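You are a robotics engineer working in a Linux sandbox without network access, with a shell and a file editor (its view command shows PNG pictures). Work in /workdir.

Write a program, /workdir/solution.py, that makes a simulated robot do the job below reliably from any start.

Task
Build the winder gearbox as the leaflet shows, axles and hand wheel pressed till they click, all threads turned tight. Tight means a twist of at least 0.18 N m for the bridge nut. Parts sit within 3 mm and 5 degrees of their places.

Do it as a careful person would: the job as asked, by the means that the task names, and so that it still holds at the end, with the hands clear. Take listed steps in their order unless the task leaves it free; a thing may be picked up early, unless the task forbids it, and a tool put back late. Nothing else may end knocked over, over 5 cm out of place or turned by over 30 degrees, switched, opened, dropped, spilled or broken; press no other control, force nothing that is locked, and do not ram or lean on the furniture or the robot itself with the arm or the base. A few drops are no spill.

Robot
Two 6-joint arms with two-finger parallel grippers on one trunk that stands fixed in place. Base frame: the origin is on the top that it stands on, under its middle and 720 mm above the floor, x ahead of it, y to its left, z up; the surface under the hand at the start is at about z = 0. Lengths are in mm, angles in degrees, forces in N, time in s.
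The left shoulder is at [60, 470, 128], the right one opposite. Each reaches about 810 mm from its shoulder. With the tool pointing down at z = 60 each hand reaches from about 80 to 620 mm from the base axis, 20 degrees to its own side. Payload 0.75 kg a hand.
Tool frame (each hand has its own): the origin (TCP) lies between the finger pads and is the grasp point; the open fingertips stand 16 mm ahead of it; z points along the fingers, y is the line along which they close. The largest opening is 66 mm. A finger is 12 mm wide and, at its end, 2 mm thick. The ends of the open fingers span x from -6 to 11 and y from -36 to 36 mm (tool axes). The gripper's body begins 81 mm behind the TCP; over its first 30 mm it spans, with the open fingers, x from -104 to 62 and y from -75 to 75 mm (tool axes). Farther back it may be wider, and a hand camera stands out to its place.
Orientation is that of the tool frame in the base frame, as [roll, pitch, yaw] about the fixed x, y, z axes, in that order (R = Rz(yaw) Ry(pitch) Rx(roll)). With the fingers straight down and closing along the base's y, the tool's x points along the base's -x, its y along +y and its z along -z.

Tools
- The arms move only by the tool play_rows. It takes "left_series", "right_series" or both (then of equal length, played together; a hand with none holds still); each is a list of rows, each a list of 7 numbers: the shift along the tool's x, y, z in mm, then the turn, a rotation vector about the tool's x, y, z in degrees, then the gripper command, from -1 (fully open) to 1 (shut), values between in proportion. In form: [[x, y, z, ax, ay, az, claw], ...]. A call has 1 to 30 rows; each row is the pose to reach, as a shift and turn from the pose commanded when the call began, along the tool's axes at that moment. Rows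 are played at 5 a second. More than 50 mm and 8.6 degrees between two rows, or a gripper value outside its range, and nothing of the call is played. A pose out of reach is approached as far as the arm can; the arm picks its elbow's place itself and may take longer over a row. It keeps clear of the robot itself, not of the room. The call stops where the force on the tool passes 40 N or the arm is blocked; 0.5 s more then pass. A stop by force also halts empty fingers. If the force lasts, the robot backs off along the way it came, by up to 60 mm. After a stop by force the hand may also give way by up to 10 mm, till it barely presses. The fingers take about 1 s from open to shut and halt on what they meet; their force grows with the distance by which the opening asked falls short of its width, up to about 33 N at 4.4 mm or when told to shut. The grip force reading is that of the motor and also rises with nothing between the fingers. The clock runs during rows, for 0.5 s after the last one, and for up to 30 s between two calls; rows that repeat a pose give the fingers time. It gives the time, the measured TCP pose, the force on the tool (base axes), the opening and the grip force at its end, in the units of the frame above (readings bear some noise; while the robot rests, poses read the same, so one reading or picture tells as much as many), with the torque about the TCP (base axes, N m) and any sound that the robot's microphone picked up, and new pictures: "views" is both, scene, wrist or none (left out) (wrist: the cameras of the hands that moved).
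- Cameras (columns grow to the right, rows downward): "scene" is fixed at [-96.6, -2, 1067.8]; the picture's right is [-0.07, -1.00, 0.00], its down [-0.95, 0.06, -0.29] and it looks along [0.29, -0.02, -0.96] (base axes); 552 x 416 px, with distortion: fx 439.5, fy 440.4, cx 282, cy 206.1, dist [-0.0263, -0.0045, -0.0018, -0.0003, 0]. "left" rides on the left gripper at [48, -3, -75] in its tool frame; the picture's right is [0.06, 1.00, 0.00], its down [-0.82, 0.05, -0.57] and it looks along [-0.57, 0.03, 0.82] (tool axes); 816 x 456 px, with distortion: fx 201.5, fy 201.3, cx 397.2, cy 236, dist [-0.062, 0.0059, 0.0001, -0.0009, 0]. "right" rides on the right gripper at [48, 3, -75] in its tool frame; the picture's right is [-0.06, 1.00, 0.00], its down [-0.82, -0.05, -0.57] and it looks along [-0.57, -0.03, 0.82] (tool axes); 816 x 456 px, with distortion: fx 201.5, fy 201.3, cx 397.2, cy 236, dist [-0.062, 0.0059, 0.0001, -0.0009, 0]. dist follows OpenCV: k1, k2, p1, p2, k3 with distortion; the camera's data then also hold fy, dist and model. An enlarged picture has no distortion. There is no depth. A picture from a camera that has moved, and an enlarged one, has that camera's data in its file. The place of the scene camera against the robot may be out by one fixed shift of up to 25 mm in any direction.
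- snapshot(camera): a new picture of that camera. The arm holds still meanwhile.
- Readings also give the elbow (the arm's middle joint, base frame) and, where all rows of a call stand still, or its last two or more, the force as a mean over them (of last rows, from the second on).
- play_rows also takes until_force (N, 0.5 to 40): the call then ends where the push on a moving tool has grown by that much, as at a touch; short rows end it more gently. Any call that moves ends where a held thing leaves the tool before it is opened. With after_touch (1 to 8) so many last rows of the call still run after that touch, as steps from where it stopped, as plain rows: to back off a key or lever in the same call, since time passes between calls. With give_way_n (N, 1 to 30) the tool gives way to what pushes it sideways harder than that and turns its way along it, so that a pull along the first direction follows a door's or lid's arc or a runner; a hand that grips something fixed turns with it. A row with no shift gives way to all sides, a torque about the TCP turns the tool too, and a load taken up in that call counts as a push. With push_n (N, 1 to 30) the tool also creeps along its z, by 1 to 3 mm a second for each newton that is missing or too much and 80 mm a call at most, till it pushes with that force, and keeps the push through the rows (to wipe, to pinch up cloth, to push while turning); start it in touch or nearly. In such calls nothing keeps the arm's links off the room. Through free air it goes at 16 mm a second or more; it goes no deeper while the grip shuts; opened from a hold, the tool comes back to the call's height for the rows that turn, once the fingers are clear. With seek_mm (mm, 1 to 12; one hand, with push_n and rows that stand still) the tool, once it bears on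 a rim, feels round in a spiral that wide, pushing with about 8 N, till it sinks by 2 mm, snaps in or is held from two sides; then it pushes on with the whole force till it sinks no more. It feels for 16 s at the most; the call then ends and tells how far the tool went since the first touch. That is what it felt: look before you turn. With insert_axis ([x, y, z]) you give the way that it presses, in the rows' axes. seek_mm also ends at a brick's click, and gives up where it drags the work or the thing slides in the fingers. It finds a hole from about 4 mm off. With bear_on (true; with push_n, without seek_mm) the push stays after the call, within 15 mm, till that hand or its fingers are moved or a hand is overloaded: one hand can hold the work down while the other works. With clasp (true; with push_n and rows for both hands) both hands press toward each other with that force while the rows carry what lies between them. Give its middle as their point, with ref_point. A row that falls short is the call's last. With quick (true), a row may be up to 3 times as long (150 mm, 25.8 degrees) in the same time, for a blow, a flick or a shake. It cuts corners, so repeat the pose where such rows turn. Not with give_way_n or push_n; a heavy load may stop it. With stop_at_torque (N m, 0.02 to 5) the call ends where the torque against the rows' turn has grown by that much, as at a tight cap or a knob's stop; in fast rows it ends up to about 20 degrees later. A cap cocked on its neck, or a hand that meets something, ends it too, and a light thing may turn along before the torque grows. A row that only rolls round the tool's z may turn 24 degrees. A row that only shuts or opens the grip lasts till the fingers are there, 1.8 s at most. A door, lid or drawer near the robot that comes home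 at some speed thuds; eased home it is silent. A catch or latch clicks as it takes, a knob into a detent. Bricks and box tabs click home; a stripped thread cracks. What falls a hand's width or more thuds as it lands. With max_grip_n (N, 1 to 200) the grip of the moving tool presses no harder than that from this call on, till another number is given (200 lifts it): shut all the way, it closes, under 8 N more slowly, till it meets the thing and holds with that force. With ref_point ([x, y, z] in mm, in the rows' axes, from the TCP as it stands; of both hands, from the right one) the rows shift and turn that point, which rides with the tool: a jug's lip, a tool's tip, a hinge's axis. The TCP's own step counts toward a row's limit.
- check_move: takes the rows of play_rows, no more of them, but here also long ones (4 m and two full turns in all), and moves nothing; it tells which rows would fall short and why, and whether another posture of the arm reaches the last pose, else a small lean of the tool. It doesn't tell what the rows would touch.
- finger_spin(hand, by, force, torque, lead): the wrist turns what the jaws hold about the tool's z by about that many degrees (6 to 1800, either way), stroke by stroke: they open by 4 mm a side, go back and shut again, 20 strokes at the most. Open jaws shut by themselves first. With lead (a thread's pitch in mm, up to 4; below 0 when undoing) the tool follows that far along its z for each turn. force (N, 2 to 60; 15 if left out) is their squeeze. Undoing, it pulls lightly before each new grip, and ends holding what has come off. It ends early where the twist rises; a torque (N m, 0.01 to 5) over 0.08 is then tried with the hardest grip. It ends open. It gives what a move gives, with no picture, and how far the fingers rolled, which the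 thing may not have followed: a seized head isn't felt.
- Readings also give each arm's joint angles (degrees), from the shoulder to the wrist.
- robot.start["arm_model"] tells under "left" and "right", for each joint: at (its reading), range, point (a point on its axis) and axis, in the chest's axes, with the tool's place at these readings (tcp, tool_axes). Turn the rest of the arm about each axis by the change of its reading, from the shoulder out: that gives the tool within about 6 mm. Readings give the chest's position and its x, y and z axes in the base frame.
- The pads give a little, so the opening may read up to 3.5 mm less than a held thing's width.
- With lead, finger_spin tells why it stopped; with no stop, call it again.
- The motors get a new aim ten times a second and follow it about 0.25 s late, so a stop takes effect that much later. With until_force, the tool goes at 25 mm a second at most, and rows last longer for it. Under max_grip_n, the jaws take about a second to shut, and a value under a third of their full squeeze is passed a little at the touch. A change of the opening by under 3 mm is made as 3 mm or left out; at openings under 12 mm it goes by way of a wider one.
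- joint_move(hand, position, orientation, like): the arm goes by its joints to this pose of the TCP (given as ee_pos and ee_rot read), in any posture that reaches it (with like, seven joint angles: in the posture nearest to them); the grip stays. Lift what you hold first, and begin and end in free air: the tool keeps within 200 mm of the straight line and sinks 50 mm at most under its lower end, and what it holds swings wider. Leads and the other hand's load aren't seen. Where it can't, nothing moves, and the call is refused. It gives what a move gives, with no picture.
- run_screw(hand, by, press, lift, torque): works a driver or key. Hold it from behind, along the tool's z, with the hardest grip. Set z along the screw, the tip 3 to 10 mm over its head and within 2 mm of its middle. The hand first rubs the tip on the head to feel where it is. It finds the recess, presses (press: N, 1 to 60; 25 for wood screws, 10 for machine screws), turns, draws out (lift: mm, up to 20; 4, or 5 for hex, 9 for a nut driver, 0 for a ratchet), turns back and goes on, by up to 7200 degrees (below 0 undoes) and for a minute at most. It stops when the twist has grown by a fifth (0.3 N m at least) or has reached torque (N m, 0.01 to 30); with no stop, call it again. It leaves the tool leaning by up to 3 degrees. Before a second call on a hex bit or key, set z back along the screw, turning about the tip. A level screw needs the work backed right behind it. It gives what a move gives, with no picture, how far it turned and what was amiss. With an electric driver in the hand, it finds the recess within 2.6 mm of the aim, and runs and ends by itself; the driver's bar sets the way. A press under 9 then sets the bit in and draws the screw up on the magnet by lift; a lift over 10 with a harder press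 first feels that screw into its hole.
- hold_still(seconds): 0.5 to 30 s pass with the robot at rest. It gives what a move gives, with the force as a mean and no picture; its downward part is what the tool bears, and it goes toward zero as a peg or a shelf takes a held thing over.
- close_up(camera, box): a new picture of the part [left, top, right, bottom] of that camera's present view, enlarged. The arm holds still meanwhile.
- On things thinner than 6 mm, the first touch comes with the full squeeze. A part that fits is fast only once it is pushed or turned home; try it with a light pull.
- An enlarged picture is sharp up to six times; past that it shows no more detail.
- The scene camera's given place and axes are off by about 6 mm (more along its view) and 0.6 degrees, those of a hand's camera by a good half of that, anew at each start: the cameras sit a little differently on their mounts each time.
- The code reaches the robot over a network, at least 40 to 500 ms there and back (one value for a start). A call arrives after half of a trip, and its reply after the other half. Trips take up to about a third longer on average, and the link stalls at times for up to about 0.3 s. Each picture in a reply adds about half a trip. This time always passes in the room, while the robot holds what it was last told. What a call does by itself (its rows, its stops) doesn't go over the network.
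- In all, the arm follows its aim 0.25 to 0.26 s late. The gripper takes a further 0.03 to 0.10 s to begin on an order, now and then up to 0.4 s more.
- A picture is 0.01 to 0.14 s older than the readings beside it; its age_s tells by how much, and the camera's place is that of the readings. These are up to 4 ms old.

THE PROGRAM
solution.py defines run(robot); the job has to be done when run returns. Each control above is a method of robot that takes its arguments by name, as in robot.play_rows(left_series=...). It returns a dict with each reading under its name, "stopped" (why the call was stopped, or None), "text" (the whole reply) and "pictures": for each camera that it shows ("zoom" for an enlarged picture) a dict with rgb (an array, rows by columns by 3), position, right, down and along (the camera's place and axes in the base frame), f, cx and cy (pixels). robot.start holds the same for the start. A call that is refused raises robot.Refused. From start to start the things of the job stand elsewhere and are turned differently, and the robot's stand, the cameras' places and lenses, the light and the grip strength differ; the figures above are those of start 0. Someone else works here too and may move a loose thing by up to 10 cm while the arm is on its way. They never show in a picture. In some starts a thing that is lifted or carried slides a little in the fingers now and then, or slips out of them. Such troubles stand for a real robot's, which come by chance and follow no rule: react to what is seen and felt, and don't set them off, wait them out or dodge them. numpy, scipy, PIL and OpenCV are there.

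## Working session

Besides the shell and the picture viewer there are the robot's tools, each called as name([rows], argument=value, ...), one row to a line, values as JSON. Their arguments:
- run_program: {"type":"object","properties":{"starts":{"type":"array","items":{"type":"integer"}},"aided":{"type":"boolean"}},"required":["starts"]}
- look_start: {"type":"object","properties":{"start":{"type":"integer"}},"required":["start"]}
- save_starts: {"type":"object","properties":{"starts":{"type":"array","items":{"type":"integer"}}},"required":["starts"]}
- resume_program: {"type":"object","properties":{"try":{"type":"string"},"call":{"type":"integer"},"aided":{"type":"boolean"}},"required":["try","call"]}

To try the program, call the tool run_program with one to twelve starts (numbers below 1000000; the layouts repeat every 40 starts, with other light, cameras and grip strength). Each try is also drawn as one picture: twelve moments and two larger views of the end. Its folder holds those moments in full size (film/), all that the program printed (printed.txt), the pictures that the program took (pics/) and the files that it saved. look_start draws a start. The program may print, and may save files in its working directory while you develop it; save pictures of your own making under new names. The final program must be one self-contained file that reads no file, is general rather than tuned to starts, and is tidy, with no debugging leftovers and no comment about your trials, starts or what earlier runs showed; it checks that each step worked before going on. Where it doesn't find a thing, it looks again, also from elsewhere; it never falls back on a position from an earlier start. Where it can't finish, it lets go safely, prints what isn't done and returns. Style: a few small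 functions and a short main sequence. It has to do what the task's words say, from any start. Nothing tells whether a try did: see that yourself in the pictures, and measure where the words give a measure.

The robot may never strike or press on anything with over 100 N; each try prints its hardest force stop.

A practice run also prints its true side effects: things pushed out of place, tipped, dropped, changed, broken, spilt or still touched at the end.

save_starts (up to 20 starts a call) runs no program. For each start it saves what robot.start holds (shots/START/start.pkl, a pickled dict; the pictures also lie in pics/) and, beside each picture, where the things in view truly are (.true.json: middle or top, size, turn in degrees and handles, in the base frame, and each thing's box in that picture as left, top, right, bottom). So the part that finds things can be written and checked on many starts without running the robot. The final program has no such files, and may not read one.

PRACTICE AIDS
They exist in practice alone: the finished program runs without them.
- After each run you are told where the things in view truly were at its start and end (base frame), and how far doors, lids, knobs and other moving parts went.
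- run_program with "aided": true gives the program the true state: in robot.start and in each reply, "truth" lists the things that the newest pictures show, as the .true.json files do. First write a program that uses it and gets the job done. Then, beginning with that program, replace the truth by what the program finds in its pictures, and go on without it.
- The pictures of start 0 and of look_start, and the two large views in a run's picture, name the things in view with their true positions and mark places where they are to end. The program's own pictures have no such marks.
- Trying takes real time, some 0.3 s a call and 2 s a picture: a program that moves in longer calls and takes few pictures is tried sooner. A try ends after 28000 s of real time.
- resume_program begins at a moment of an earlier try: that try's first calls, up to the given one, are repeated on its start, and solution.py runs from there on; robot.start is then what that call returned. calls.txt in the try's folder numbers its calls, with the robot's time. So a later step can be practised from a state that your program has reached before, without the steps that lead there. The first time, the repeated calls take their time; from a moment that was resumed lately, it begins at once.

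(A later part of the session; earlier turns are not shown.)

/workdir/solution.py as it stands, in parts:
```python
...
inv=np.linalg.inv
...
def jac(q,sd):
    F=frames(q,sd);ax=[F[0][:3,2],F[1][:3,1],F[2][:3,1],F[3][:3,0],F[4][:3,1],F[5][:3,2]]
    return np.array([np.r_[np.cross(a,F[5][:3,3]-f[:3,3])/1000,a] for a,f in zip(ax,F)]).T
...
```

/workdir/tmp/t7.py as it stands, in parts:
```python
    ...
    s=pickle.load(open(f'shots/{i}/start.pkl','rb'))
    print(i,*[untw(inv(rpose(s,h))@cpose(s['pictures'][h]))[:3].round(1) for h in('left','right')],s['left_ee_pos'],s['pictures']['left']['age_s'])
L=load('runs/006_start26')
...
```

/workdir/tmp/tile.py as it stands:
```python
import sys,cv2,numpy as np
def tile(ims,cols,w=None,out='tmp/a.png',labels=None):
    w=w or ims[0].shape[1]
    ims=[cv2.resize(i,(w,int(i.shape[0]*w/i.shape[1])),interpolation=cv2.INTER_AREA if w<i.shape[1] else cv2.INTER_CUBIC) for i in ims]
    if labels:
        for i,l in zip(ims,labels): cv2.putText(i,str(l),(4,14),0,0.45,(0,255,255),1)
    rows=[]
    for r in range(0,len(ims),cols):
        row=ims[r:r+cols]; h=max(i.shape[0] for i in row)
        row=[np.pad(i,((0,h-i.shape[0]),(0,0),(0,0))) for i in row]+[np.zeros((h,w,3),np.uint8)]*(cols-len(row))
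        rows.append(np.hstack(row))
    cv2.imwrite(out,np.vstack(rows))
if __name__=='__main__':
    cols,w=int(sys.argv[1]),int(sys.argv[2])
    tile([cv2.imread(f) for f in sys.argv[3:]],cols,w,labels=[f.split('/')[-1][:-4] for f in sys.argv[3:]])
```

run_program(starts=[1,3,7,12,21,24,27,39], aided=true)

```text
start 1: the program ran to its end; ended at 74 s after 41 calls; force stops 0; side effects: none; picture: runs/008_start1/film.png
truly, at the start (base frame, mm): gearbox bed middle [309.0, -28.0, 39.0], turned -91.0 degrees; short spacer middle [239.0, 295.0, 4.0], turned 74.0 degrees; medium spacer middle [159.0, 180.0, 9.0], turned -149.0 degrees; long spacer middle [214.0, 97.0, 13.0], turned 132.0 degrees; input gear middle [205.0, -313.0, 34.0], turned 73.0 degrees; double gear middle [277.0, -288.0, 9.0], turned -77.0 degrees; double gear middle [282.0, -402.0, 9.0], turned 165.0 degrees; double gear middle [137.0, -142.0, 9.0], turned -129.0 degrees; output gear middle [377.0, -245.0, 10.0], turned -63.0 degrees; pillar middle [230.0, -23.0, 24.0], turned -66.0 degrees; pillar middle [400.0, 410.0, 24.0], turned -168.0 degrees; gearbox bridge middle [400.0, -10.0, 15.0], turned -90.0 degrees; gear axle middle [350.0, 314.0, 38.0], turned -72.0 degrees; gear axle middle [362.0, 278.0, 38.0], turned -72.0 degrees; gear axle middle [373.0, 242.0, 38.0], turned -72.0 degrees; gear axle middle [385.0, 206.0, 38.0], turned -72.0 degrees
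truly, at the end (base frame, mm): gearbox bed middle [309.0, -28.0, 39.0], turned -91.0 degrees; short spacer middle [239.0, 295.0, 4.0], turned 74.0 degrees; medium spacer middle [159.0, 180.0, 9.0], turned -149.0 degrees; long spacer middle [214.0, 97.0, 13.0], turned 132.0 degrees; input gear middle [205.0, -313.0, 34.0], turned 73.0 degrees; double gear middle [277.0, -288.0, 9.0], turned -77.0 degrees; double gear middle [282.0, -402.0, 9.0], turned 165.0 degrees; double gear middle [137.0, -142.0, 9.0], turned -129.0 degrees; output gear middle [377.0, -245.0, 10.0], turned -63.0 degrees; pillar middle [230.0, -23.0, 24.0], turned -66.0 degrees; pillar middle [400.0, 410.0, 24.0], turned -168.0 degrees; gearbox bridge middle [400.0, -10.0, 15.0], turned -90.0 degrees; gear axle middle [350.0, 314.0, 38.0], turned -72.0 degrees; gear axle middle [362.0, 278.0, 38.0], turned -72.0 degrees; gear axle middle [373.0, 242.0, 38.0], turned -72.0 degrees; gear axle middle [385.0, 206.0, 38.0], turned -72.0 degrees

start 3: the program ran to its end; ended at 60 s after 41 calls; force stops 0; side effects: none; picture: runs/008_start3/film.png
truly, at the start (base frame, mm): gearbox bed middle [180.0, -137.0, 39.0], turned 144.0 degrees; short spacer middle [314.0, 312.0, 4.0], turned -148.0 degrees; medium spacer middle [193.0, 166.0, 9.0], turned -38.0 degrees; long spacer middle [233.0, 15.0, 13.0], turned -120.0 degrees; input gear middle [354.0, -472.0, 34.0], turned -33.0 degrees; double gear middle [368.0, -315.0, 9.0], turned 83.0 degrees; double gear middle [200.0, -486.0, 9.0], turned -140.0 degrees; double gear middle [149.0, -316.0, 9.0], turned -169.0 degrees; output gear middle [371.0, -402.0, 10.0], turned -91.0 degrees; pillar middle [318.0, 351.0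, 24.0], turned 94.0 degrees; pillar middle [189.0, 99.0, 24.0], turned 99.0 degrees; gearbox bridge middle [374.0, -105.0, 15.0], turned -100.0 degrees; gear axle middle [374.0, 219.0, 38.0], turned -84.0 degrees; gear axle middle [378.0, 181.0, 38.0], turned -84.0 degrees; gear axle middle [382.0, 143.0, 38.0], turned -84.0 degrees; gear axle middle [385.0, 105.0, 38.0], turned -84.0 degrees
truly, at the end (base frame, mm): gearbox bed middle [180.0, -137.0, 39.0], turned 144.0 degrees; short spacer middle [314.0, 312.0, 4.0], turned -148.0 degrees; medium spacer middle [193.0, 166.0, 9.0], turned -38.0 degrees; long spacer middle [233.0, 15.0, 13.0], turned -120.0 degrees; input gear middle [354.0, -472.0, 34.0], turned -33.0 degrees; double gear middle [368.0, -315.0, 9.0], turned 83.0 degrees; double gear middle [200.0, -486.0, 9.0], turned -140.0 degrees; double gear middle [149.0, -316.0, 9.0], turned -169.0 degrees; output gear middle [371.0, -402.0, 10.0], turned -91.0 degrees; pillar middle [318.0, 351.0, 24.0], turned 94.0 degrees; pillar middle [189.0, 99.0, 24.0], turned 99.0 degrees; gearbox bridge middle [374.0, -105.0, 15.0], turned -100.0 degrees; gear axle middle [374.0, 219.0, 38.0], turned -84.0 degrees; gear axle middle [378.0, 181.0, 38.0], turned -84.0 degrees; gear axle middle [382.0, 143.0, 38.0], turned -84.0 degrees; gear axle middle [385.0, 105.0, 38.0], turned -84.0 degrees

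start 7: the program ran to its end; ended at 60 s after 41 calls; force stops 0; side effects: none; picture: runs/008_start7/film.png
truly, at the start (base frame, mm): gearbox bed middle [312.0, -100.0, 39.0], turned -96.0 degrees; short spacer middle [185.0, 21.0, 4.0], turned 139.0 degrees; medium spacer middle [119.0, -95.0, 9.0], turned -4.0 degrees; long spacer middle [233.0, -70.0, 13.0], turned 125.0 degrees; input gear middle [253.0, -291.0, 34.0], turned 61.0 degrees; double gear middle [351.0, -373.0, 9.0], turned -53.0 degrees; double gear middle [163.0, -314.0, 9.0], turned -68.0 degrees; double gear middle [193.0, -406.0, 9.0], turned 10.0 degrees; output gear middle [109.0, -174.0, 10.0], turned -35.0 degrees; pillar middle [296.0, 338.0, 24.0], turned 126.0 degrees; pillar middle [238.0, 10.0, 24.0], turned -55.0 degrees; gearbox bridge middle [403.0, -128.0, 15.0], turned -88.0 degrees; gear axle middle [399.0, 258.0, 38.0], turned -98.0 degrees; gear axle middle [394.0, 220.0, 38.0], turned -98.0 degrees; gear axle middle [389.0, 183.0, 38.0], turned -98.0 degrees; gear axle middle [383.0, 145.0, 38.0], turned -98.0 degrees
truly, at the end (base frame, mm): gearbox bed middle [312.0, -100.0, 39.0], turned -96.0 degrees; short spacer middle [185.0, 21.0, 4.0], turned 139.0 degrees; medium spacer middle [119.0, -95.0, 9.0], turned -4.0 degrees; long spacer middle [233.0, -70.0, 13.0], turned 125.0 degrees; input gear middle [253.0, -291.0, 34.0], turned 61.0 degrees; double gear middle [351.0, -373.0, 9.0], turned -53.0 degrees; double gear middle [163.0, -314.0, 9.0], turned -68.0 degrees; double gear middle [193.0, -406.0, 9.0], turned 10.0 degrees; output gear middle [109.0, -174.0, 10.0], turned -35.0 degrees; pillar middle [296.0, 338.0, 24.0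], turned 126.0 degrees; pillar middle [238.0, 10.0, 24.0], turned -55.0 degrees; gearbox bridge middle [403.0, -128.0, 15.0], turned -88.0 degrees; gear axle middle [399.0, 258.0, 38.0], turned -98.0 degrees; gear axle middle [394.0, 220.0, 38.0], turned -98.0 degrees; gear axle middle [389.0, 183.0, 38.0], turned -98.0 degrees; gear axle middle [383.0, 145.0, 38.0], turned -98.0 degrees

start 12: the program ran to its end; ended at 59 s after 41 calls; force stops 0; side effects: none; picture: runs/008_start12/film.png
truly, at the start (base frame, mm): gearbox bed middle [203.0, 41.0, 39.0], turned -93.0 degrees; short spacer middle [227.0, 352.0, 4.0], turned -31.0 degrees; medium spacer middle [185.0, 319.0, 9.0], turned -103.0 degrees; long spacer middle [279.0, 286.0, 13.0], turned -163.0 degrees; input gear middle [115.0, -162.0, 34.0], turned 7.0 degrees; double gear middle [256.0, -194.0, 9.0], turned -90.0 degrees; double gear middle [341.0, -147.0, 9.0], turned 163.0 degrees; double gear middle [92.0, -233.0, 9.0], turned 129.0 degrees; output gear middle [296.0, -334.0, 10.0], turned 96.0 degrees; pillar middle [255.0, 319.0, 24.0], turned 118.0 degrees; pillar middle [125.0, 371.0, 24.0], turned 141.0 degrees; gearbox bridge middle [319.0, 32.0, 15.0], turned -74.0 degrees; gear axle middle [336.0, 380.0, 38.0], turned -90.0 degrees; gear axle middle [336.0, 342.0, 38.0], turned -90.0 degrees; gear axle middle [336.0, 304.0, 38.0], turned -90.0 degrees; gear axle middle [335.0, 266.0, 38.0], turned -90.0 degrees
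truly, at the end (base frame, mm): gearbox bed middle [203.0, 41.0, 39.0], turned -93.0 degrees; short spacer middle [227.0, 352.0, 4.0], turned -31.0 degrees; medium spacer middle [185.0, 319.0, 9.0], turned -103.0 degrees; long spacer middle [279.0, 286.0, 13.0], turned -163.0 degrees; input gear middle [115.0, -162.0, 34.0], turned 7.0 degrees; double gear middle [256.0, -194.0, 9.0], turned -90.0 degrees; double gear middle [341.0, -147.0, 9.0], turned 163.0 degrees; double gear middle [92.0, -233.0, 9.0], turned 129.0 degrees; output gear middle [296.0, -334.0, 10.0], turned 96.0 degrees; pillar middle [255.0, 319.0, 24.0], turned 118.0 degrees; pillar middle [125.0, 371.0, 24.0], turned 141.0 degrees; gearbox bridge middle [319.0, 32.0, 15.0], turned -74.0 degrees; gear axle middle [336.0, 380.0, 38.0], turned -90.0 degrees; gear axle middle [336.0, 342.0, 38.0], turned -90.0 degrees; gear axle middle [336.0, 304.0, 38.0], turned -90.0 degrees; gear axle middle [335.0, 266.0, 38.0], turned -90.0 degrees

start 21: the program ran to its end; ended at 71 s after 41 calls; force stops 0; side effects: none; picture: runs/008_start21/film.png
truly, at the start (base frame, mm): gearbox bed middle [167.0, -171.0, 39.0], turned -148.0 degrees; short spacer middle [396.0, 47.0, 4.0], turned 163.0 degrees; medium spacer middle [243.0, -27.0, 9.0], turned 172.0 degrees; long spacer middle [312.0, 97.0, 13.0], turned -64.0 degrees; input gear middle [246.0, -400.0, 34.0], turned 83.0 degrees; double gear middle [353.0, -281.0, 9.0], turned -88.0 degrees; double gear middle [223.0, -485.0, 9.0], turned -8.0 degrees; double gear middle [349.0, -352.0, 9.0], turned -100.0 degrees; output gear middle [167.0, -324.0, 10.0], turned -140.0 degrees; pillar middle [217.0, 229.0,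 24.0], turned -2.0 degrees; pillar middle [183.0, 63.0, 24.0], turned -133.0 degrees; gearbox bridge middle [400.0, -110.0, 15.0], turned -90.0 degrees; gear axle middle [404.0, 250.0, 38.0], turned -98.0 degrees; gear axle middle [399.0, 212.0, 38.0], turned -98.0 degrees; gear axle middle [394.0, 174.0, 38.0], turned -98.0 degrees; gear axle middle [389.0, 137.0, 38.0], turned -98.0 degrees
truly, at the end (base frame, mm): gearbox bed middle [167.0, -171.0, 39.0], turned -148.0 degrees; short spacer middle [396.0, 47.0, 4.0], turned 163.0 degrees; medium spacer middle [243.0, -27.0, 9.0], turned 172.0 degrees; long spacer middle [312.0, 97.0, 13.0], turned -64.0 degrees; input gear middle [246.0, -400.0, 34.0], turned 83.0 degrees; double gear middle [353.0, -281.0, 9.0], turned -88.0 degrees; double gear middle [223.0, -485.0, 9.0], turned -8.0 degrees; double gear middle [349.0, -352.0, 9.0], turned -100.0 degrees; output gear middle [167.0, -324.0, 10.0], turned -140.0 degrees; pillar middle [217.0, 229.0, 24.0], turned -2.0 degrees; pillar middle [183.0, 63.0, 24.0], turned -133.0 degrees; gearbox bridge middle [400.0, -110.0, 15.0], turned -90.0 degrees; gear axle middle [404.0, 250.0, 38.0], turned -98.0 degrees; gear axle middle [399.0, 212.0, 38.0], turned -98.0 degrees; gear axle middle [394.0, 174.0, 38.0], turned -98.0 degrees; gear axle middle [389.0, 137.0, 38.0], turned -98.0 degrees

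start 24: the program ran to its end; ended at 64 s after 41 calls; force stops 0; side effects: none; picture: runs/008_start24/film.png
truly, at the start (base frame, mm): gearbox bed middle [208.0, -175.0, 39.0], turned -100.0 degrees; short spacer middle [223.0, 193.0, 4.0], turned 129.0 degrees; medium spacer middle [98.0, -79.0, 9.0], turned 26.0 degrees; long spacer middle [309.0, 141.0, 13.0], turned 91.0 degrees; input gear middle [360.0, -408.0, 34.0], turned 45.0 degrees; double gear middle [201.0, -441.0, 9.0], turned 14.0 degrees; double gear middle [315.0, -318.0, 9.0], turned 13.0 degrees; double gear middle [179.0, -595.0, 9.0], turned -77.0 degrees; output gear middle [385.0, -589.0, 10.0], turned 132.0 degrees; pillar middle [300.0, 211.0, 24.0], turned 128.0 degrees; pillar middle [238.0, 99.0, 24.0], turned -142.0 degrees; gearbox bridge middle [389.0, -95.0, 15.0], turned -86.0 degrees; gear axle middle [386.0, 225.0, 38.0], turned -87.0 degrees; gear axle middle [388.0, 187.0, 38.0], turned -87.0 degrees; gear axle middle [390.0, 149.0, 38.0], turned -87.0 degrees; gear axle middle [391.0, 111.0, 38.0], turned -87.0 degrees
truly, at the end (base frame, mm): gearbox bed middle [208.0, -175.0, 39.0], turned -100.0 degrees; short spacer middle [223.0, 193.0, 4.0], turned 129.0 degrees; medium spacer middle [98.0, -79.0, 9.0], turned 26.0 degrees; long spacer middle [309.0, 141.0, 13.0], turned 91.0 degrees; input gear middle [360.0, -408.0, 34.0], turned 45.0 degrees; double gear middle [201.0, -441.0, 9.0], turned 14.0 degrees; double gear middle [315.0, -318.0, 9.0], turned 13.0 degrees; double gear middle [179.0, -595.0, 9.0], turned -77.0 degrees; output gear middle [385.0, -589.0, 10.0], turned 132.0 degrees; pillar middle [300.0, 211.0, 24.0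], turned 128.0 degrees; pillar middle [238.0, 99.0, 24.0], turned -142.0 degrees; gearbox bridge middle [389.0, -95.0, 15.0], turned -86.0 degrees; gear axle middle [386.0, 225.0, 38.0], turned -87.0 degrees; gear axle middle [388.0, 187.0, 38.0], turned -87.0 degrees; gear axle middle [390.0, 149.0, 38.0], turned -87.0 degrees; gear axle middle [391.0, 111.0, 38.0], turned -87.0 degrees

start 27: the program ran to its end; ended at 66 s after 41 calls; force stops 0; side effects: none; picture: runs/008_start27/film.png
truly, at the start (base frame, mm): gearbox bed middle [247.0, 38.0, 39.0], turned -99.0 degrees; short spacer middle [273.0, 227.0, 4.0], turned -59.0 degrees; medium spacer middle [244.0, 273.0, 9.0], turned -179.0 degrees; long spacer middle [267.0, 366.0, 13.0], turned 70.0 degrees; input gear middle [338.0, -221.0, 34.0], turned 165.0 degrees; double gear middle [335.0, -441.0, 9.0], turned -130.0 degrees; double gear middle [88.0, -65.0, 9.0], turned -100.0 degrees; double gear middle [201.0, -197.0, 9.0], turned -56.0 degrees; output gear middle [330.0, -287.0, 10.0], turned -71.0 degrees; pillar middle [54.0, 184.0, 24.0], turned 110.0 degrees; pillar middle [297.0, 440.0, 24.0], turned -176.0 degrees; gearbox bridge middle [344.0, -2.0, 15.0], turned -89.0 degrees; gear axle middle [346.0, 395.0, 38.0], turned -92.0 degrees; gear axle middle [345.0, 357.0, 38.0], turned -92.0 degrees; gear axle middle [343.0, 319.0, 38.0], turned -92.0 degrees; gear axle middle [342.0, 281.0, 38.0], turned -92.0 degrees
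truly, at the end (base frame, mm): gearbox bed middle [247.0, 38.0, 39.0], turned -99.0 degrees; short spacer middle [273.0, 227.0, 4.0], turned -59.0 degrees; medium spacer middle [244.0, 273.0, 9.0], turned -179.0 degrees; long spacer middle [267.0, 366.0, 13.0], turned 70.0 degrees; input gear middle [338.0, -221.0, 34.0], turned 165.0 degrees; double gear middle [335.0, -441.0, 9.0], turned -130.0 degrees; double gear middle [88.0, -65.0, 9.0], turned -100.0 degrees; double gear middle [201.0, -197.0, 9.0], turned -56.0 degrees; output gear middle [330.0, -287.0, 10.0], turned -71.0 degrees; pillar middle [54.0, 184.0, 24.0], turned 110.0 degrees; pillar middle [297.0, 440.0, 24.0], turned -176.0 degrees; gearbox bridge middle [344.0, -2.0, 15.0], turned -89.0 degrees; gear axle middle [346.0, 395.0, 38.0], turned -92.0 degrees; gear axle middle [345.0, 357.0, 38.0], turned -92.0 degrees; gear axle middle [343.0, 319.0, 38.0], turned -92.0 degrees; gear axle middle [342.0, 281.0, 38.0], turned -92.0 degrees

start 39: the program ran to its end; ended at 63 s after 41 calls; force stops 0; side effects: none; picture: runs/008_start39/film.png
truly, at the start (base frame, mm): gearbox bed middle [115.0, -40.0, 39.0], turned 83.0 degrees; short spacer middle [185.0, 314.0, 4.0], turned -17.0 degrees; medium spacer middle [364.0, 396.0, 9.0], turned 154.0 degrees; long spacer middle [221.0, 162.0, 13.0], turned 166.0 degrees; input gear middle [205.0, -458.0, 34.0], turned 31.0 degrees; double gear middle [245.0, -143.0, 9.0], turned 13.0 degrees; double gear middle [305.0, -259.0, 9.0], turned -12.0 degrees; double gear middle [10.0, -170.0, 9.0], turned -97.0 degrees; output gear middle [329.0, -363.0, 10.0], turned 59.0 degrees; pillar middle [197.0, -87.0, 24.0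], turned 69.0 degrees; pillar middle [204.0, -39.0, 24.0], turned -120.0 degrees; gearbox bridge middle [327.0, -29.0, 15.0], turned -98.0 degrees; gear axle middle [347.0, 310.0, 38.0], turned -98.0 degrees; gear axle middle [342.0, 272.0, 38.0], turned -98.0 degrees; gear axle middle [336.0, 234.0, 38.0], turned -98.0 degrees; gear axle middle [330.0, 197.0, 38.0], turned -98.0 degrees
truly, at the end (base frame, mm): gearbox bed middle [115.0, -40.0, 39.0], turned 83.0 degrees; short spacer middle [185.0, 314.0, 4.0], turned -17.0 degrees; medium spacer middle [364.0, 396.0, 9.0], turned 154.0 degrees; long spacer middle [221.0, 162.0, 13.0], turned 166.0 degrees; input gear middle [205.0, -458.0, 34.0], turned 31.0 degrees; double gear middle [245.0, -143.0, 9.0], turned 13.0 degrees; double gear middle [305.0, -259.0, 9.0], turned -12.0 degrees; double gear middle [10.0, -170.0, 9.0], turned -97.0 degrees; output gear middle [329.0, -363.0, 10.0], turned 59.0 degrees; pillar middle [197.0, -87.0, 24.0], turned 69.0 degrees; pillar middle [204.0, -39.0, 24.0], turned -120.0 degrees; gearbox bridge middle [327.0, -29.0, 15.0], turned -98.0 degrees; gear axle middle [347.0, 310.0, 38.0], turned -98.0 degrees; gear axle middle [342.0, 272.0, 38.0], turned -98.0 degrees; gear axle middle [336.0, 234.0, 38.0], turned -98.0 degrees; gear axle middle [330.0, 197.0, 38.0], turned -98.0 degrees
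```

```bash
cd /workdir; python3 tmp/tile.py 3 544 runs/008_start21/pics/*zoom.png
```

```text
(no output)
```

View /workdir/tmp/a.png

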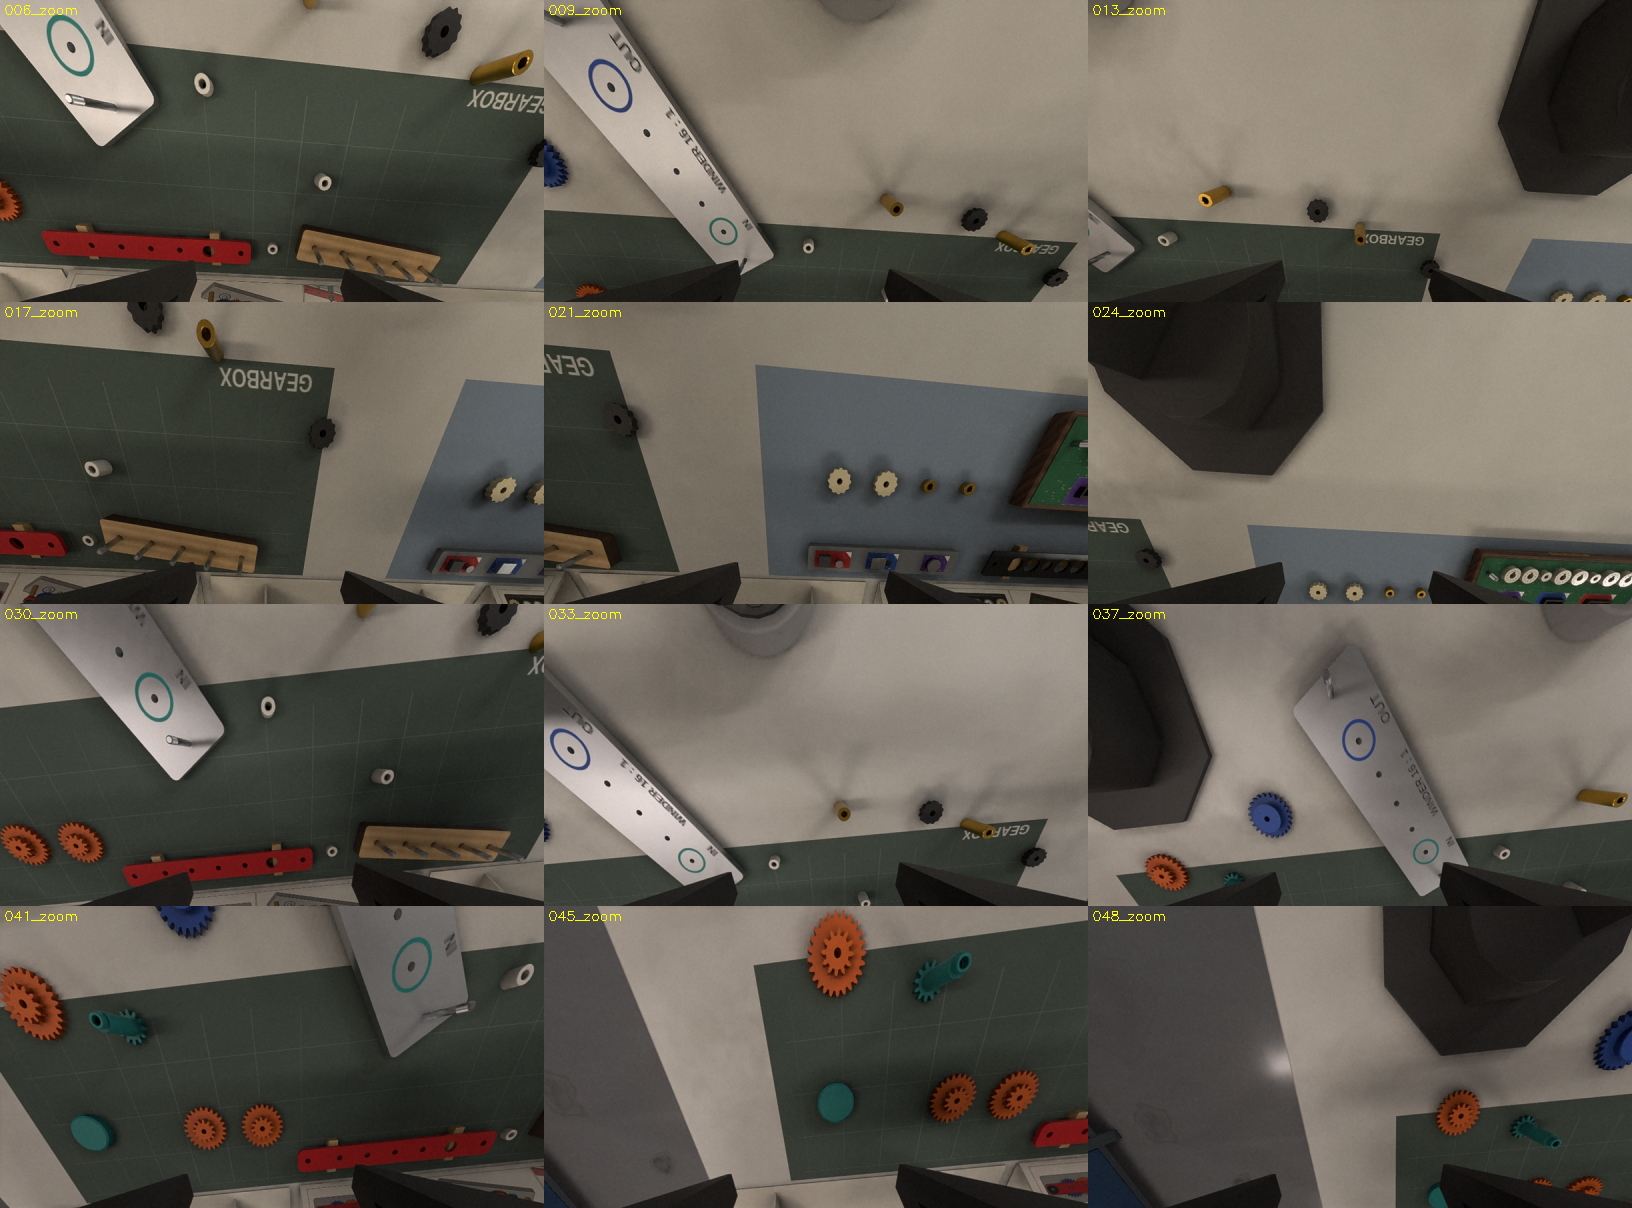

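```bash
mkdir -p /workdir/src; cd /workdir; cat > src/a_math.py <<'E'
import cv2
import numpy as np
from numpy.linalg import inv, norm
from scipy.ndimage import gaussian_filter1d
from scipy.optimize import least_squares
from scipy.spatial.transform import Rotation

UP = np.array([0.0, 0.0, 1.0])

# ---------------------------------------------------------------- poses (mm, degrees)


def pose(place=(0, 0, 0), turn=(0, 0, 0)):
    """A 4 x 4 pose from a place and a rotation vector."""
    T = np.eye(4)
    T[:3, :3] = cv2.Rodrigues(np.radians(np.array(turn, float)))[0]
    T[:3, 3] = place
    return T


def shift(x, y, z):
    return pose((x, y, z))


def spin(axis, angle):
    return pose(turn=np.eye(3)[axis] * angle)


def twist(x):
    return pose(x[:3], x[3:6])


def untwist(T):
    return np.r_[T[:3, 3], Rotation.from_matrix(T[:3, :3]).as_rotvec(degrees=True)]


def carry(T, points):
    return np.asarray(points, float) @ T[:3, :3].T + T[:3, 3]


def unit(v):
    return v / (norm(v, axis=-1, keepdims=True) + 1e-12)


def heading(v):
    return np.degrees(np.arctan2(v[1], v[0]))


def wrap(angle):
    return (angle + 180) % 360 - 180


def downward(place, yaw, lean=0):
    """Fingers down, the camera on the side `yaw`; `lean` tips the fingers away from it."""
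    return pose(place, (0, 0, yaw)) @ spin(0, 180) @ spin(1, -lean)


# ---------------------------------------------------------------- arm geometry

SHOULDER = np.array([60.0, 470.0, 128.0])
UPPER_ARM, FOREARM, HAND = np.hypot(300, 60), 300.0, 199.7
CRANK = np.degrees(np.arctan2(60, 300))


def links(q, side):
    """The frames after each joint: waist, shoulder, elbow, forearm roll, wrist pitch, tool roll."""
    frames = [pose(SHOULDER * [1, side, 1], (0, 0, q[0]))]
    for step in (spin(1, q[1]), pose((60, 0, 300), (0, q[2] - 90, 0)),
                 pose((FOREARM, 0, 0), (q[3], 0, 0)), spin(1, q[4]),
                 spin(1, 90) @ pose((0, 0, HAND), (0, 0, q[5]))):
        frames.append(frames[-1] @ step)
    return frames


def tool_at(q, side):
    return links(q, side)[-1]


def wrist_of(T, side):
    return T[:3, 3] - HAND * T[:3, 2] - SHOULDER * [1, side, 1]


def joints_for(T, side):
    wrist = wrist_of(T, side)
    span = norm(wrist)

    def corner(a, b, c):
        return np.degrees(np.arccos(np.clip((a * a + b * b - c * c) / (2 * a * b), -1, 1)))

    waist = heading(wrist)
    shoulder = heading((wrist[2], norm(wrist[:2]))) - corner(UPPER_ARM, span, FOREARM) - CRANK
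    elbow = 180 - corner(UPPER_ARM, FOREARM, span) + CRANK
    rest = inv(spin(2, waist) @ spin(1, shoulder + elbow - 90)) @ T @ spin(1, -90)
    return np.r_[waist, shoulder, elbow, Rotation.from_matrix(rest[:3, :3]).as_euler("XYX", degrees=True)]


def sag(q):
    """How far each motor's aim must lead its joint to bear the arm's weight."""
    waist, *_, tool = links(q, 1)
    out, across = tool[:3, 2] @ waist[:3, :2]
    upper, fore = np.sin(np.radians(q[1] + CRANK)), np.sin(np.radians(q[1] + q[2]))
    return np.array([0, -0.45 * upper - 0.9 * fore - 0.3 * out, -0.63 * fore - 0.2 * out,
                     0.6 * across, -0.25 * out, 0])


# ---------------------------------------------------------------- pictures


class View:
    """A picture, with `told` the camera pose that came with it and `T` the best known one."""

    def __init__(self, picture):
        self.rgb = picture["rgb"]
        self.log = np.log(self.rgb.astype(np.float32) + 8)
        self.f = np.array([picture["f"], picture.get("fy", picture["f"])])
        self.centre = np.array([picture["cx"], picture["cy"]])
        self.radial = np.array(picture.get("dist", (0, 0)))[:2]
        axes = np.array([picture["right"], picture["down"], picture["along"]]).T
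        self.told = pose(picture["position"], Rotation.from_matrix(axes).as_rotvec(degrees=True))
        self.T = self.told

    def pixels(self, points, camera=None):
        p = carry(inv(self.T if camera is None else camera), points)
        xy = np.clip(p[..., :2] / np.maximum(p[..., 2:], 1e-3), -3, 3)
        r2 = (xy ** 2).sum(-1, keepdims=True)
        return xy * (1 + r2 * (self.radial[0] + r2 * self.radial[1])) * self.f + self.centre

    def sample(self, uv):
        """Log colours at these pixels, NaN outside the picture."""
        uv = uv.astype(np.float32)
        return cv2.remap(self.log, uv[..., 0], uv[..., 1], cv2.INTER_LINEAR,
                         borderMode=cv2.BORDER_CONSTANT, borderValue=(np.nan,) * 3)
E
cat > src/b_tmp.py <<'E'

BED_TOP, PITCH, STUD = 14.0, 36.35, 115.0
MOUNT = {1: twist([47.6, -2.9, -74.1, -28.07, -26.45, 83.63]), -1: twist([48.0, 3.05, -74.7, -26.86, -28.53, 90.21])}
FRICTION = np.array([0.35, 0.6, 0.5, 0.25, 0.2, 0.35])

def circle(centre, radius, count):
    a = np.linspace(0, 2 * np.pi, count, endpoint=False)
    out = np.c_[np.cos(a), np.sin(a), 0 * a]
    return np.asarray(centre, float) + radius * out, out

def bed_marks():
    marks = [(*circle((i * PITCH, 0, 0), 3.03, 12), 0) for i in range(-2, 3)]
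    marks += [(*circle((-2 * PITCH, 0, 0), 15.55, 48), 1), (*circle((2 * PITCH, 0, 0), 15.55, 48), 2)]
    for s in (1, -1):
        marks.append((np.linspace((-122, 38.05 * s, 0), (122, 38.05 * s, 0), 50), np.tile((0, s, 0), (50, 1)), 3))
        marks.append((np.linspace((130 * s, -30, 0), (130 * s, 30, 0), 16), np.tile((s, 0, 0), (16, 1)), 3))
    return np.vstack([m[0] for m in marks]), np.vstack([m[1] for m in marks]), np.concatenate([[m[2]] * len(m[0]) for m in marks])

def bed_measure(v, B, reach):
    P, N, K = bed_marks(); P = carry(B, P); N = N @ B[:3, :3].T
    uv = v.pixels(P); t = v.pixels(P + 0.1 * np.cross(UP, N)) - uv; o = v.pixels(P + 0.1 * N) - uv
    n = unit(np.c_[t[:, 1], -t[:, 0]]); sc = (n * o).sum(1) * 10; n *= np.sign(sc)[:, None]; sc = abs(sc)
    s = np.arange(-reach - 2, reach + 2, 0.15)
    pr = v.sample(uv[:, None] + (n * sc[:, None])[:, None] * s[:, None])
    lin = np.exp(pr.mean(2)); sig = np.clip(0.8 / (np.median(sc) + 1e-6) / 0.15, 2, 8)
    d = gaussian_filter1d(lin, sig, axis=1, order=1) / gaussian_filter1d(lin, sig, axis=1) * sig * 2.5
    ch = np.where((K == 1)[:, None], pr[..., 1] - pr[..., 0], pr[..., 2] - pr[..., 0]); ridge = -gaussian_filter1d(ch, max(sig, 6.7), axis=1, order=2) * 100
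    sco = np.nan_to_num(np.where((K == 0)[:, None], d, np.where((K == 3)[:, None], -d, ridge))); sco[:, abs(s) > reach] = 0
    i = np.clip(sco.argmax(1), 1, len(s) - 2); j = np.arange(len(i)); a, b, c = sco[j, i - 1], sco[j, i], sco[j, i + 1]
    off = s[i] + 0.15 * np.clip((a - c) / (2 * (a - 2 * b + c) - 1e-9), -1, 1)
    ok = (b > 0.12) & (a > 0) & (c > 0) & (sc > 0.3)
    if reach > 3: ok &= K > 0
    return P[ok], (uv + n * (sc * off)[:, None])[ok], (n / np.sqrt(sc + 1e-9)[:, None])[ok]

def ortho(v, F, w, h, res):
    x, y = np.meshgrid(np.arange(-w / 2, w / 2, res), -np.arange(-h / 2, h / 2, res))
    return v.sample(v.pixels(carry(F, np.stack([x, y, 0 * x], -1))))

def bed_coarse(v, B):
    W, H = 460, 300
    o = np.nan_to_num(ortho(v, B, W, H, 1.0)); y, x = np.mgrid[-24:25, -24:25]; r = np.hypot(x, y)
    k = np.exp(-(r - 16) ** 2 / 4); k2 = np.exp(-(r - 11.5) ** 2 / 4) + np.exp(-(r - 20.5) ** 2 / 4); out = []
    for ch, x0 in ((o[..., 1] - o[..., 0], -72), (o[..., 2] - o[..., 0], 72)):
        m = cv2.matchTemplate(np.pad(ch, 24, mode='edge'), (k / k.sum() - k2 / k2.sum()).astype(np.float32), cv2.TM_CCOEFF_NORMED)
        yy, xx = np.mgrid[:H, :W]; m[np.hypot(xx - W / 2 - x0, yy - H / 2) > 55] = -1
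        j, i = np.unravel_index(m.argmax(), m.shape); out.append((m.max(), np.array([i - W / 2, H / 2 - j, 0])))
    if min(out[0][0], out[1][0]) < 0.45: return None
    W3 = carry(B, [out[0][1], out[1][1]]); c = v.T[:3, 3]; W3 = c + (W3 - c) * 4 * PITCH / norm(W3[1] - W3[0])
    return pose(W3.mean(0), (0, 0, heading(W3[1] - W3[0])))

def bed_fit(v, B, reaches=(6, 4, 2.5, 1.5, 1.0), prior=(20, 3)):
    """Moves v.T so that the bed at B fits; returns the information matrix."""
    T0 = v.T; x = np.zeros(6); w = 1 / np.repeat(prior, 3)
    for reach in reaches:
        P, uv, n = bed_measure(v, B, reach)
        f = lambda x: np.r_[((v.pixels(P, T0 @ twist(x)) - uv) * n).sum(1), x * w * 0.4]
        r = least_squares(f, x, loss='cauchy', f_scale=reach / 4); x = r.x; v.T = T0 @ twist(x)
    good = abs(r.fun[:-6]) < 0.4
    J = r.jac[:-6][good] / 0.5
    return J.T @ J + np.eye(6) * 1e-4, good.sum()


class Arm:
    def __init__(s, rb, side):
        s.rb, s.side, s.name = rb, side, 'left' if side > 0 else 'right'
        s.grip = -1.0; s.fault = np.zeros(12); s.cmd = None
    def reading(s, key): return s.rb.last[s.name + '_' + key]
    @property
    def q(s): return joints_for(pose(s.reading('ee_pos'), Rotation.from_euler('xyz', s.reading('ee_rot'), degrees=True).as_rotvec(degrees=True)), s.side)
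    @property
    def tool(s): return tool_at(s.q + s.fault[:6], s.side)
    def camera(s, q, fault=None):
        fault = s.fault if fault is None else fault
        return tool_at(q + fault[:6], s.side) @ twist(fault[6:]) @ MOUNT[s.side]
    def aim(s, T):
        q = joints_for(T, s.side) - s.fault[:6]; return q + sag(q)
    def sync(s, q):
        T = tool_at(q, s.side)
        s.rb.joint_move(hand=s.name, position=T[:3, 3].tolist(), orientation=Rotation.from_matrix(T[:3, :3]).as_euler('xyz', degrees=True).tolist()); s.cmd = T
    def play(s, Q, **k):
        for i in range(0, len(Q), 30):
            rows = [[*untwist(inv(s.cmd) @ tool_at(q, s.side)).tolist(), s.grip] for q in Q[i:i + 30]]
            r = s.rb.play_rows(**{s.name + '_series': rows}, views='none', **k); s.cmd = tool_at(Q[i:i + 30][-1], s.side)
        return r
    def swing(s, T, hold=2, **k):
        q0, q = joints_for(s.cmd, s.side), s.aim(T)
        n = int(max(norm(T[:3, 3] - s.cmd[:3, 3]) / 35, abs(q - q0).max() / 5, norm(untwist(inv(s.cmd) @ T)[3:]) / 7)) + 1
        return s.play([q0 + (q - q0) * i / n for i in range(1, n + 1)] + [q] * hold, **k)
    def line(s, T, step=10, hold=2, **k):
        T0 = s.tool; d = untwist(inv(T0) @ T); n = int(max(norm(d[:3]) / step, norm(d[3:]) / 5)) + 1
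        Q = np.array([s.aim(T0 @ twist(d * i / n)) for i in range(n + 1)])
        lead = FRICTION * np.clip((Q[1:] - Q[0]) / 0.15, -1, 1)
        Q = list(Q[1:] + lead)
        return s.play(Q + Q[-1:] * hold, **k)
    def fingers(s, width, hold=3, **k):
        s.grip = 1 - width / 33; q = joints_for(s.cmd, s.side)
        return s.play([q] * hold, **k)
    def look(s, box):
        v = View(s.rb.close_up(camera=s.name, box=[int(b) for b in box])['pictures']['zoom'])
        v.q = joints_for(v.told @ inv(MOUNT[s.side]), s.side); v.T = s.camera(v.q); v.side = s.side
        return v
    def look_at(s, points, least=136):
        p = carry(inv(s.camera(s.q)), points); xy = p[:, :2] / p[:, 2:]; r2 = (xy ** 2).sum(1, keepdims=True)
        uv = xy * (1 + r2 * (-0.062 + r2 * 0.0059)) * 201.4 + (397.2, 236)
        lo, hi = uv.min(0) - 6, uv.max(0) + 6; size = np.array([816, 456]); half = size * min(1, max(least / 816, *((hi - lo) / size))) / 2
        c = np.clip((lo + hi) / 2, half, size - half)
        return s.look([*(c - half), *(c + half)])


def calibrate(arms, obs, bed):
    def f(x):
        B = pose((x[24], x[25], BED_TOP), (0, 0, x[26])); out = []
        for side, q, C, W in obs:
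            k = 0 if side > 0 else 12
            out.append(W @ untwist(inv(arms[side].camera(q, x[k:k + 12])) @ B @ C))
        return np.r_[np.concatenate(out), x[:24] / np.tile([1.5] * 6 + [2.5] * 3 + [0.3] * 3, 2)]
    r = least_squares(f, np.r_[arms[1].fault, arms[-1].fault, bed[:2, 3], heading(bed[:3, 0])])
    arms[1].fault, arms[-1].fault = r.x[:12], r.x[12:24]
    return pose((r.x[24], r.x[25], BED_TOP), (0, 0, r.x[26])), np.sqrt(np.mean(r.fun[:-24] ** 2))

def observe(v, B, obs, **k):
    info, n = bed_fit(v, B, **k)
    W = np.linalg.cholesky(inv(inv(info) + np.diag([0.3] * 3 + [0.06] * 3) ** 2)).T
    if n > 80: obs.append((v.side, v.q, inv(B) @ v.T, W))
    return n

CORNERS = np.array([(x, y, 0) for x in (-140, 140) for y in (-48, 48)])
def quick_cal(rb, arms):
    b = [t for t in rb.start['truth'] if t['name'] == 'gearbox bed'][0]; B = pose((*b['centre'][:2], BED_TOP), (0, 0, b['yaw'])); obs = []
    for A in arms.values():
        T = A.tool; A.sync(A.aim(downward((T[0, 3], T[1, 3], 250), 180)))
    arms[-1].swing(downward((300, -400, 250), 180))
    for s, A in arms.items():
        sh = SHOULDER * [1, s, 0]; d = B[:3, 3] - sh; az = heading(d); u = unit(d * [1, 1, 0])
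        for back, z, rel, lean in ((70, 200, 0, 0), (40, 150, 70, 0), (40, 150, -70, 0), (160, 130, 0, 25), (0, 210, 140 * s, 0)):
            c = B[:3, 3] * [1, 1, 0] - u * max(back, norm(d[:2]) - 500) + [0, 0, z]; c[0] = min(c[0], 330)
            A.swing(downward(c, az + 180 + rel, lean), hold=4)
            v = A.look_at(carry(B, CORNERS * 1.15)); B1 = bed_coarse(v, B)
            if B1 is not None:
                v.T = B @ inv(B1) @ v.T; n = observe(v, B, obs); B, e = calibrate(arms, obs, B); P('cal', s, n, round(e, 2), A.fault, untwist(B))
        A.swing(downward((300, 400 * s, 250), 180))
    return B, obs
E
cat > src/dev.py <<'E'

import pickle, os, time
np.set_printoptions(suppress=True, linewidth=200, precision=2)
LOG = []
OUT = []
class Rec:
    def __init__(s, robot): s.r = robot; s.start = robot.start; s.Refused = robot.Refused; s.last = robot.start; LOG.append(('start', {}, robot.start))
    def __getattr__(s, n):
        def f(**k):
            r = getattr(s.r, n)(**k); LOG.append((n, k, r))
            if 'left_ee_pos' in r: s.last = r
            return r
        return f
def P(*a): OUT.append('[%d] ' % (len(LOG) - 1) + ' '.join(str(x) for x in a))
def save(**state):
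    pickle.dump(LOG, open('log.pkl', 'wb')); open('out.txt', 'w').write('\n'.join(OUT) + '\n'); pickle.dump(state, open('state.pkl', 'wb'))
def truth(rb, name): return [np.array(t['centre']) * [1, 1, 0] for t in rb.start['truth'] if t['name'] == name]
E
cat src/a_math.py src/b_tmp.py src/dev.py > solution.py; cat >> solution.py <<'E'
def run(robot):
    rb=Rec(robot); arms={1:Arm(rb,1),-1:Arm(rb,-1)}; st={}
    try:
        B,obs=quick_cal(rb,arms); st=dict(B=B,obs=obs,faults={s:a.fault for s,a in arms.items()})
        P(os.getcwd(),os.path.exists('/workdir/src'))
        def tour(A,p,h,r,yaws=(0,)):
            az=heading(p-SHOULDER*[1,A.side,0])
            for yw in yaws:
                A.swing(downward(p+[0,0,130],az+180+yw)); 
                A.line(downward(p+[0,0,max(h+25,50)],az+180+yw),step=25,hold=3)
                box=p+np.array([(x,y,z) for x in(-r,r) for y in(-r,r) for z in(0,h)]); A.look_at(box); P('tour',p,h)
                A.line(downward(p+[0,0,130],az+180+yw),step=35,hold=0)
        L,R=arms[1],arms[-1]
        for p,h,r in ((truth(rb,'gear axle')[1],70,12),(truth(rb,'medium spacer')[0],18,10),(truth(rb,'pillar')[0],48,10),(np.array([168.,176,0]),14,25),(np.array([268.,345,0]),14,25)): tour(L,p,h,r)
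        L.swing(downward((300,400,250),180))
        for p,h,r in ((truth(rb,'input gear')[0],67,15),(truth(rb,'double gear')[0],17,26),(truth(rb,'output gear')[0],20,26),(np.array([365.,-490,0]),14,30)): tour(R,p,h,r)
        # side views
        R.swing(downward((250,-330,90),-90,55),hold=3); R.look([300,130,500,242])
        R.swing(downward((300,-400,250),180))
        s=carry(B,(-STUD,0,0))*[1,1,0]; az=heading(s-SHOULDER)
        L.swing(downward(s+[0,0,150],az+180)); L.line(downward(s+[0,0,105],az+180),hold=3); L.look_at(s+np.array([(x,y,z) for x in(-8,8) for y in(-8,8) for z in(14,78)]))
        L.line(downward(s+[0,0,60],az+180),hold=3);L.look([329,180,465,256]); L.fingers(0,hold=6); P('stud',L.reading('gripper_width'),L.reading('finger_force'))
        T=L.tool
        for i in range(1,8):
            L.play([L.aim(shift(0,3*i,0)@T)]*2); P('pull',i*3,(L.tool-T)[:3,3],L.reading('ft_force'),rb.last['stopped'])
        L.fingers(66,hold=6); L.line(shift(0,0,90)@L.tool,step=30)
    finally: save(**st)
E
```

```text
(no output)
```

run_program(starts=[21], aided=true)

```text
start 21: the program ran to its end; ended at 193 s after 86 calls; force stops 0; side effects: none; picture: runs/009_start21/film.png
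truly, at the start (base frame, mm): gearbox bed middle [167.0, -171.0, 39.0], turned -148.0 degrees; short spacer middle [396.0, 47.0, 4.0], turned 163.0 degrees; medium spacer middle [243.0, -27.0, 9.0], turned 172.0 degrees; long spacer middle [312.0, 97.0, 13.0], turned -64.0 degrees; input gear middle [246.0, -400.0, 34.0], turned 83.0 degrees; double gear middle [353.0, -281.0, 9.0], turned -88.0 degrees; double gear middle [223.0, -485.0, 9.0], turned -8.0 degrees; double gear middle [349.0, -352.0, 9.0], turned -100.0 degrees; output gear middle [167.0, -324.0, 10.0], turned -140.0 degrees; pillar middle [217.0, 229.0, 24.0], turned -2.0 degrees; pillar middle [183.0, 63.0, 24.0], turned -133.0 degrees; gearbox bridge middle [400.0, -110.0, 15.0], turned -90.0 degrees; gear axle middle [404.0, 250.0, 38.0], turned -98.0 degrees; gear axle middle [399.0, 212.0, 38.0], turned -98.0 degrees; gear axle middle [394.0, 174.0, 38.0], turned -98.0 degrees; gear axle middle [389.0, 137.0, 38.0], turned -98.0 degrees
truly, at the end (base frame, mm): gearbox bed middle [167.0, -171.0, 39.0], turned -148.0 degrees; short spacer middle [396.0, 47.0, 4.0], turned 163.0 degrees; medium spacer middle [243.0, -27.0, 9.0], turned 172.0 degrees; long spacer middle [312.0, 97.0, 13.0], turned -64.0 degrees; input gear middle [246.0, -400.0, 34.0], turned 83.0 degrees; double gear middle [353.0, -281.0, 9.0], turned -88.0 degrees; double gear middle [223.0, -485.0, 9.0], turned -8.0 degrees; double gear middle [349.0, -352.0, 9.0], turned -100.0 degrees; output gear middle [167.0, -324.0, 10.0], turned -140.0 degrees; pillar middle [217.0, 229.0, 24.0], turned -2.0 degrees; pillar middle [183.0, 63.0, 24.0], turned -133.0 degrees; gearbox bridge middle [400.0, -110.0, 15.0], turned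 -90.0 degrees; gear axle middle [404.0, 250.0, 38.0], turned -98.0 degrees; gear axle middle [399.0, 212.0, 38.0], turned -98.0 degrees; gear axle middle [394.0, 174.0, 38.0], turned -98.0 degrees; gear axle middle [389.0, 137.0, 38.0], turned -98.0 degrees
```

```bash
cd /workdir; cat runs/009*/out.txt; python3 tmp/tile.py 3 640 $(ls runs/009*/pics/*zoom.png | tail -12)
```

```text
[5] cal 1 235 0.06 [-0.    0.37 -0.09  2.38 -0.77 -0.02  0.   -0.02  0.35 -0.1  -0.03 -0.  ] [ 174.55 -170.35   14.     -0.     -0.   -147.94]
[7] cal 1 184 0.52 [-0.    0.44 -0.34  2.19 -0.55 -0.19 -0.27  0.01  0.5  -0.25  0.   -0.01] [ 174.37 -170.52   14.     -0.     -0.   -147.75]
[12] cal 1 191 0.5 [-0.   -0.11  0.51  2.29 -0.82 -0.05 -0.18 -0.12  0.87 -0.18  0.02 -0.  ] [ 173.99 -168.32   14.     -0.     -0.   -147.91]
[18] cal -1 249 0.44 [-0.55  1.29 -0.13  1.47 -2.38  0.91 -0.87  0.21  1.33 -0.05 -0.05  0.04] [ 171.78 -169.05   14.     -0.     -0.   -148.09]
[20] cal -1 244 0.44 [-0.44  0.72  0.39  1.56 -2.66  0.89 -3.76 -1.3   1.5   0.14  0.24  0.04] [ 173.16 -168.43   14.     -0.     -0.   -147.98]
[23] cal -1 190 0.53 [-0.09  0.54  0.03  1.48 -2.07  1.46 -4.   -0.25  4.01  0.14  0.23  0.06] [ 170.82 -168.81   14.     -0.     -0.   -148.2 ]
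[25] cal -1 160 0.57 [-0.42  0.09  0.24  1.52 -1.92  0.99 -4.07 -0.3   5.17  0.11  0.24  0.04] [ 171.47 -170.69   14.     -0.     -0.   -148.05]
[28] cal -1 254 0.66 [-0.56  0.04  0.2   1.5  -1.89  0.85 -4.38 -0.39  5.86  0.05  0.27  0.03] [ 172.2  -170.38   14.     -0.     -0.   -147.99]
[29] /workdir/runs/009_start21 True
[32] tour [399. 212.   0.] 70
[36] tour [243. -27.   0.] 18
[40] tour [217. 229.   0.] 48
[44] tour [168. 176.   0.] 14
[48] tour [268. 345.   0.] 14
[53] tour [ 246. -400.    0.] 67
[57] tour [ 353. -281.    0.] 17
[61] tour [ 167. -324.    0.] 20
[65] tour [ 365. -490.    0.] 14
[77] stud 0.0 23.4
[78] pull 3 [-1.12  2.81 -6.31] [7.7, -20.7, -1.1] None
[79] pull 6 [-1.99  5.74 -7.2 ] [8.7, -24.1, 0.7] None
[80] pull 9 [-2.57  8.37 -7.79] [8.5, -25.9, -0.5] None
[81] pull 12 [-3.45 11.99 -5.97] [7.2, -20.2, -0.5] None
[82] pull 15 [-3.64 14.61 -6.95] [9.2, -25.0, 0.2] None
[83] pull 18 [-4.04 16.52 -6.95] [9.0, -25.5, 0.4] None
[84] pull 21 [-2.84 19.05 -6.73] [7.8, -24.2, 0.1] None
```

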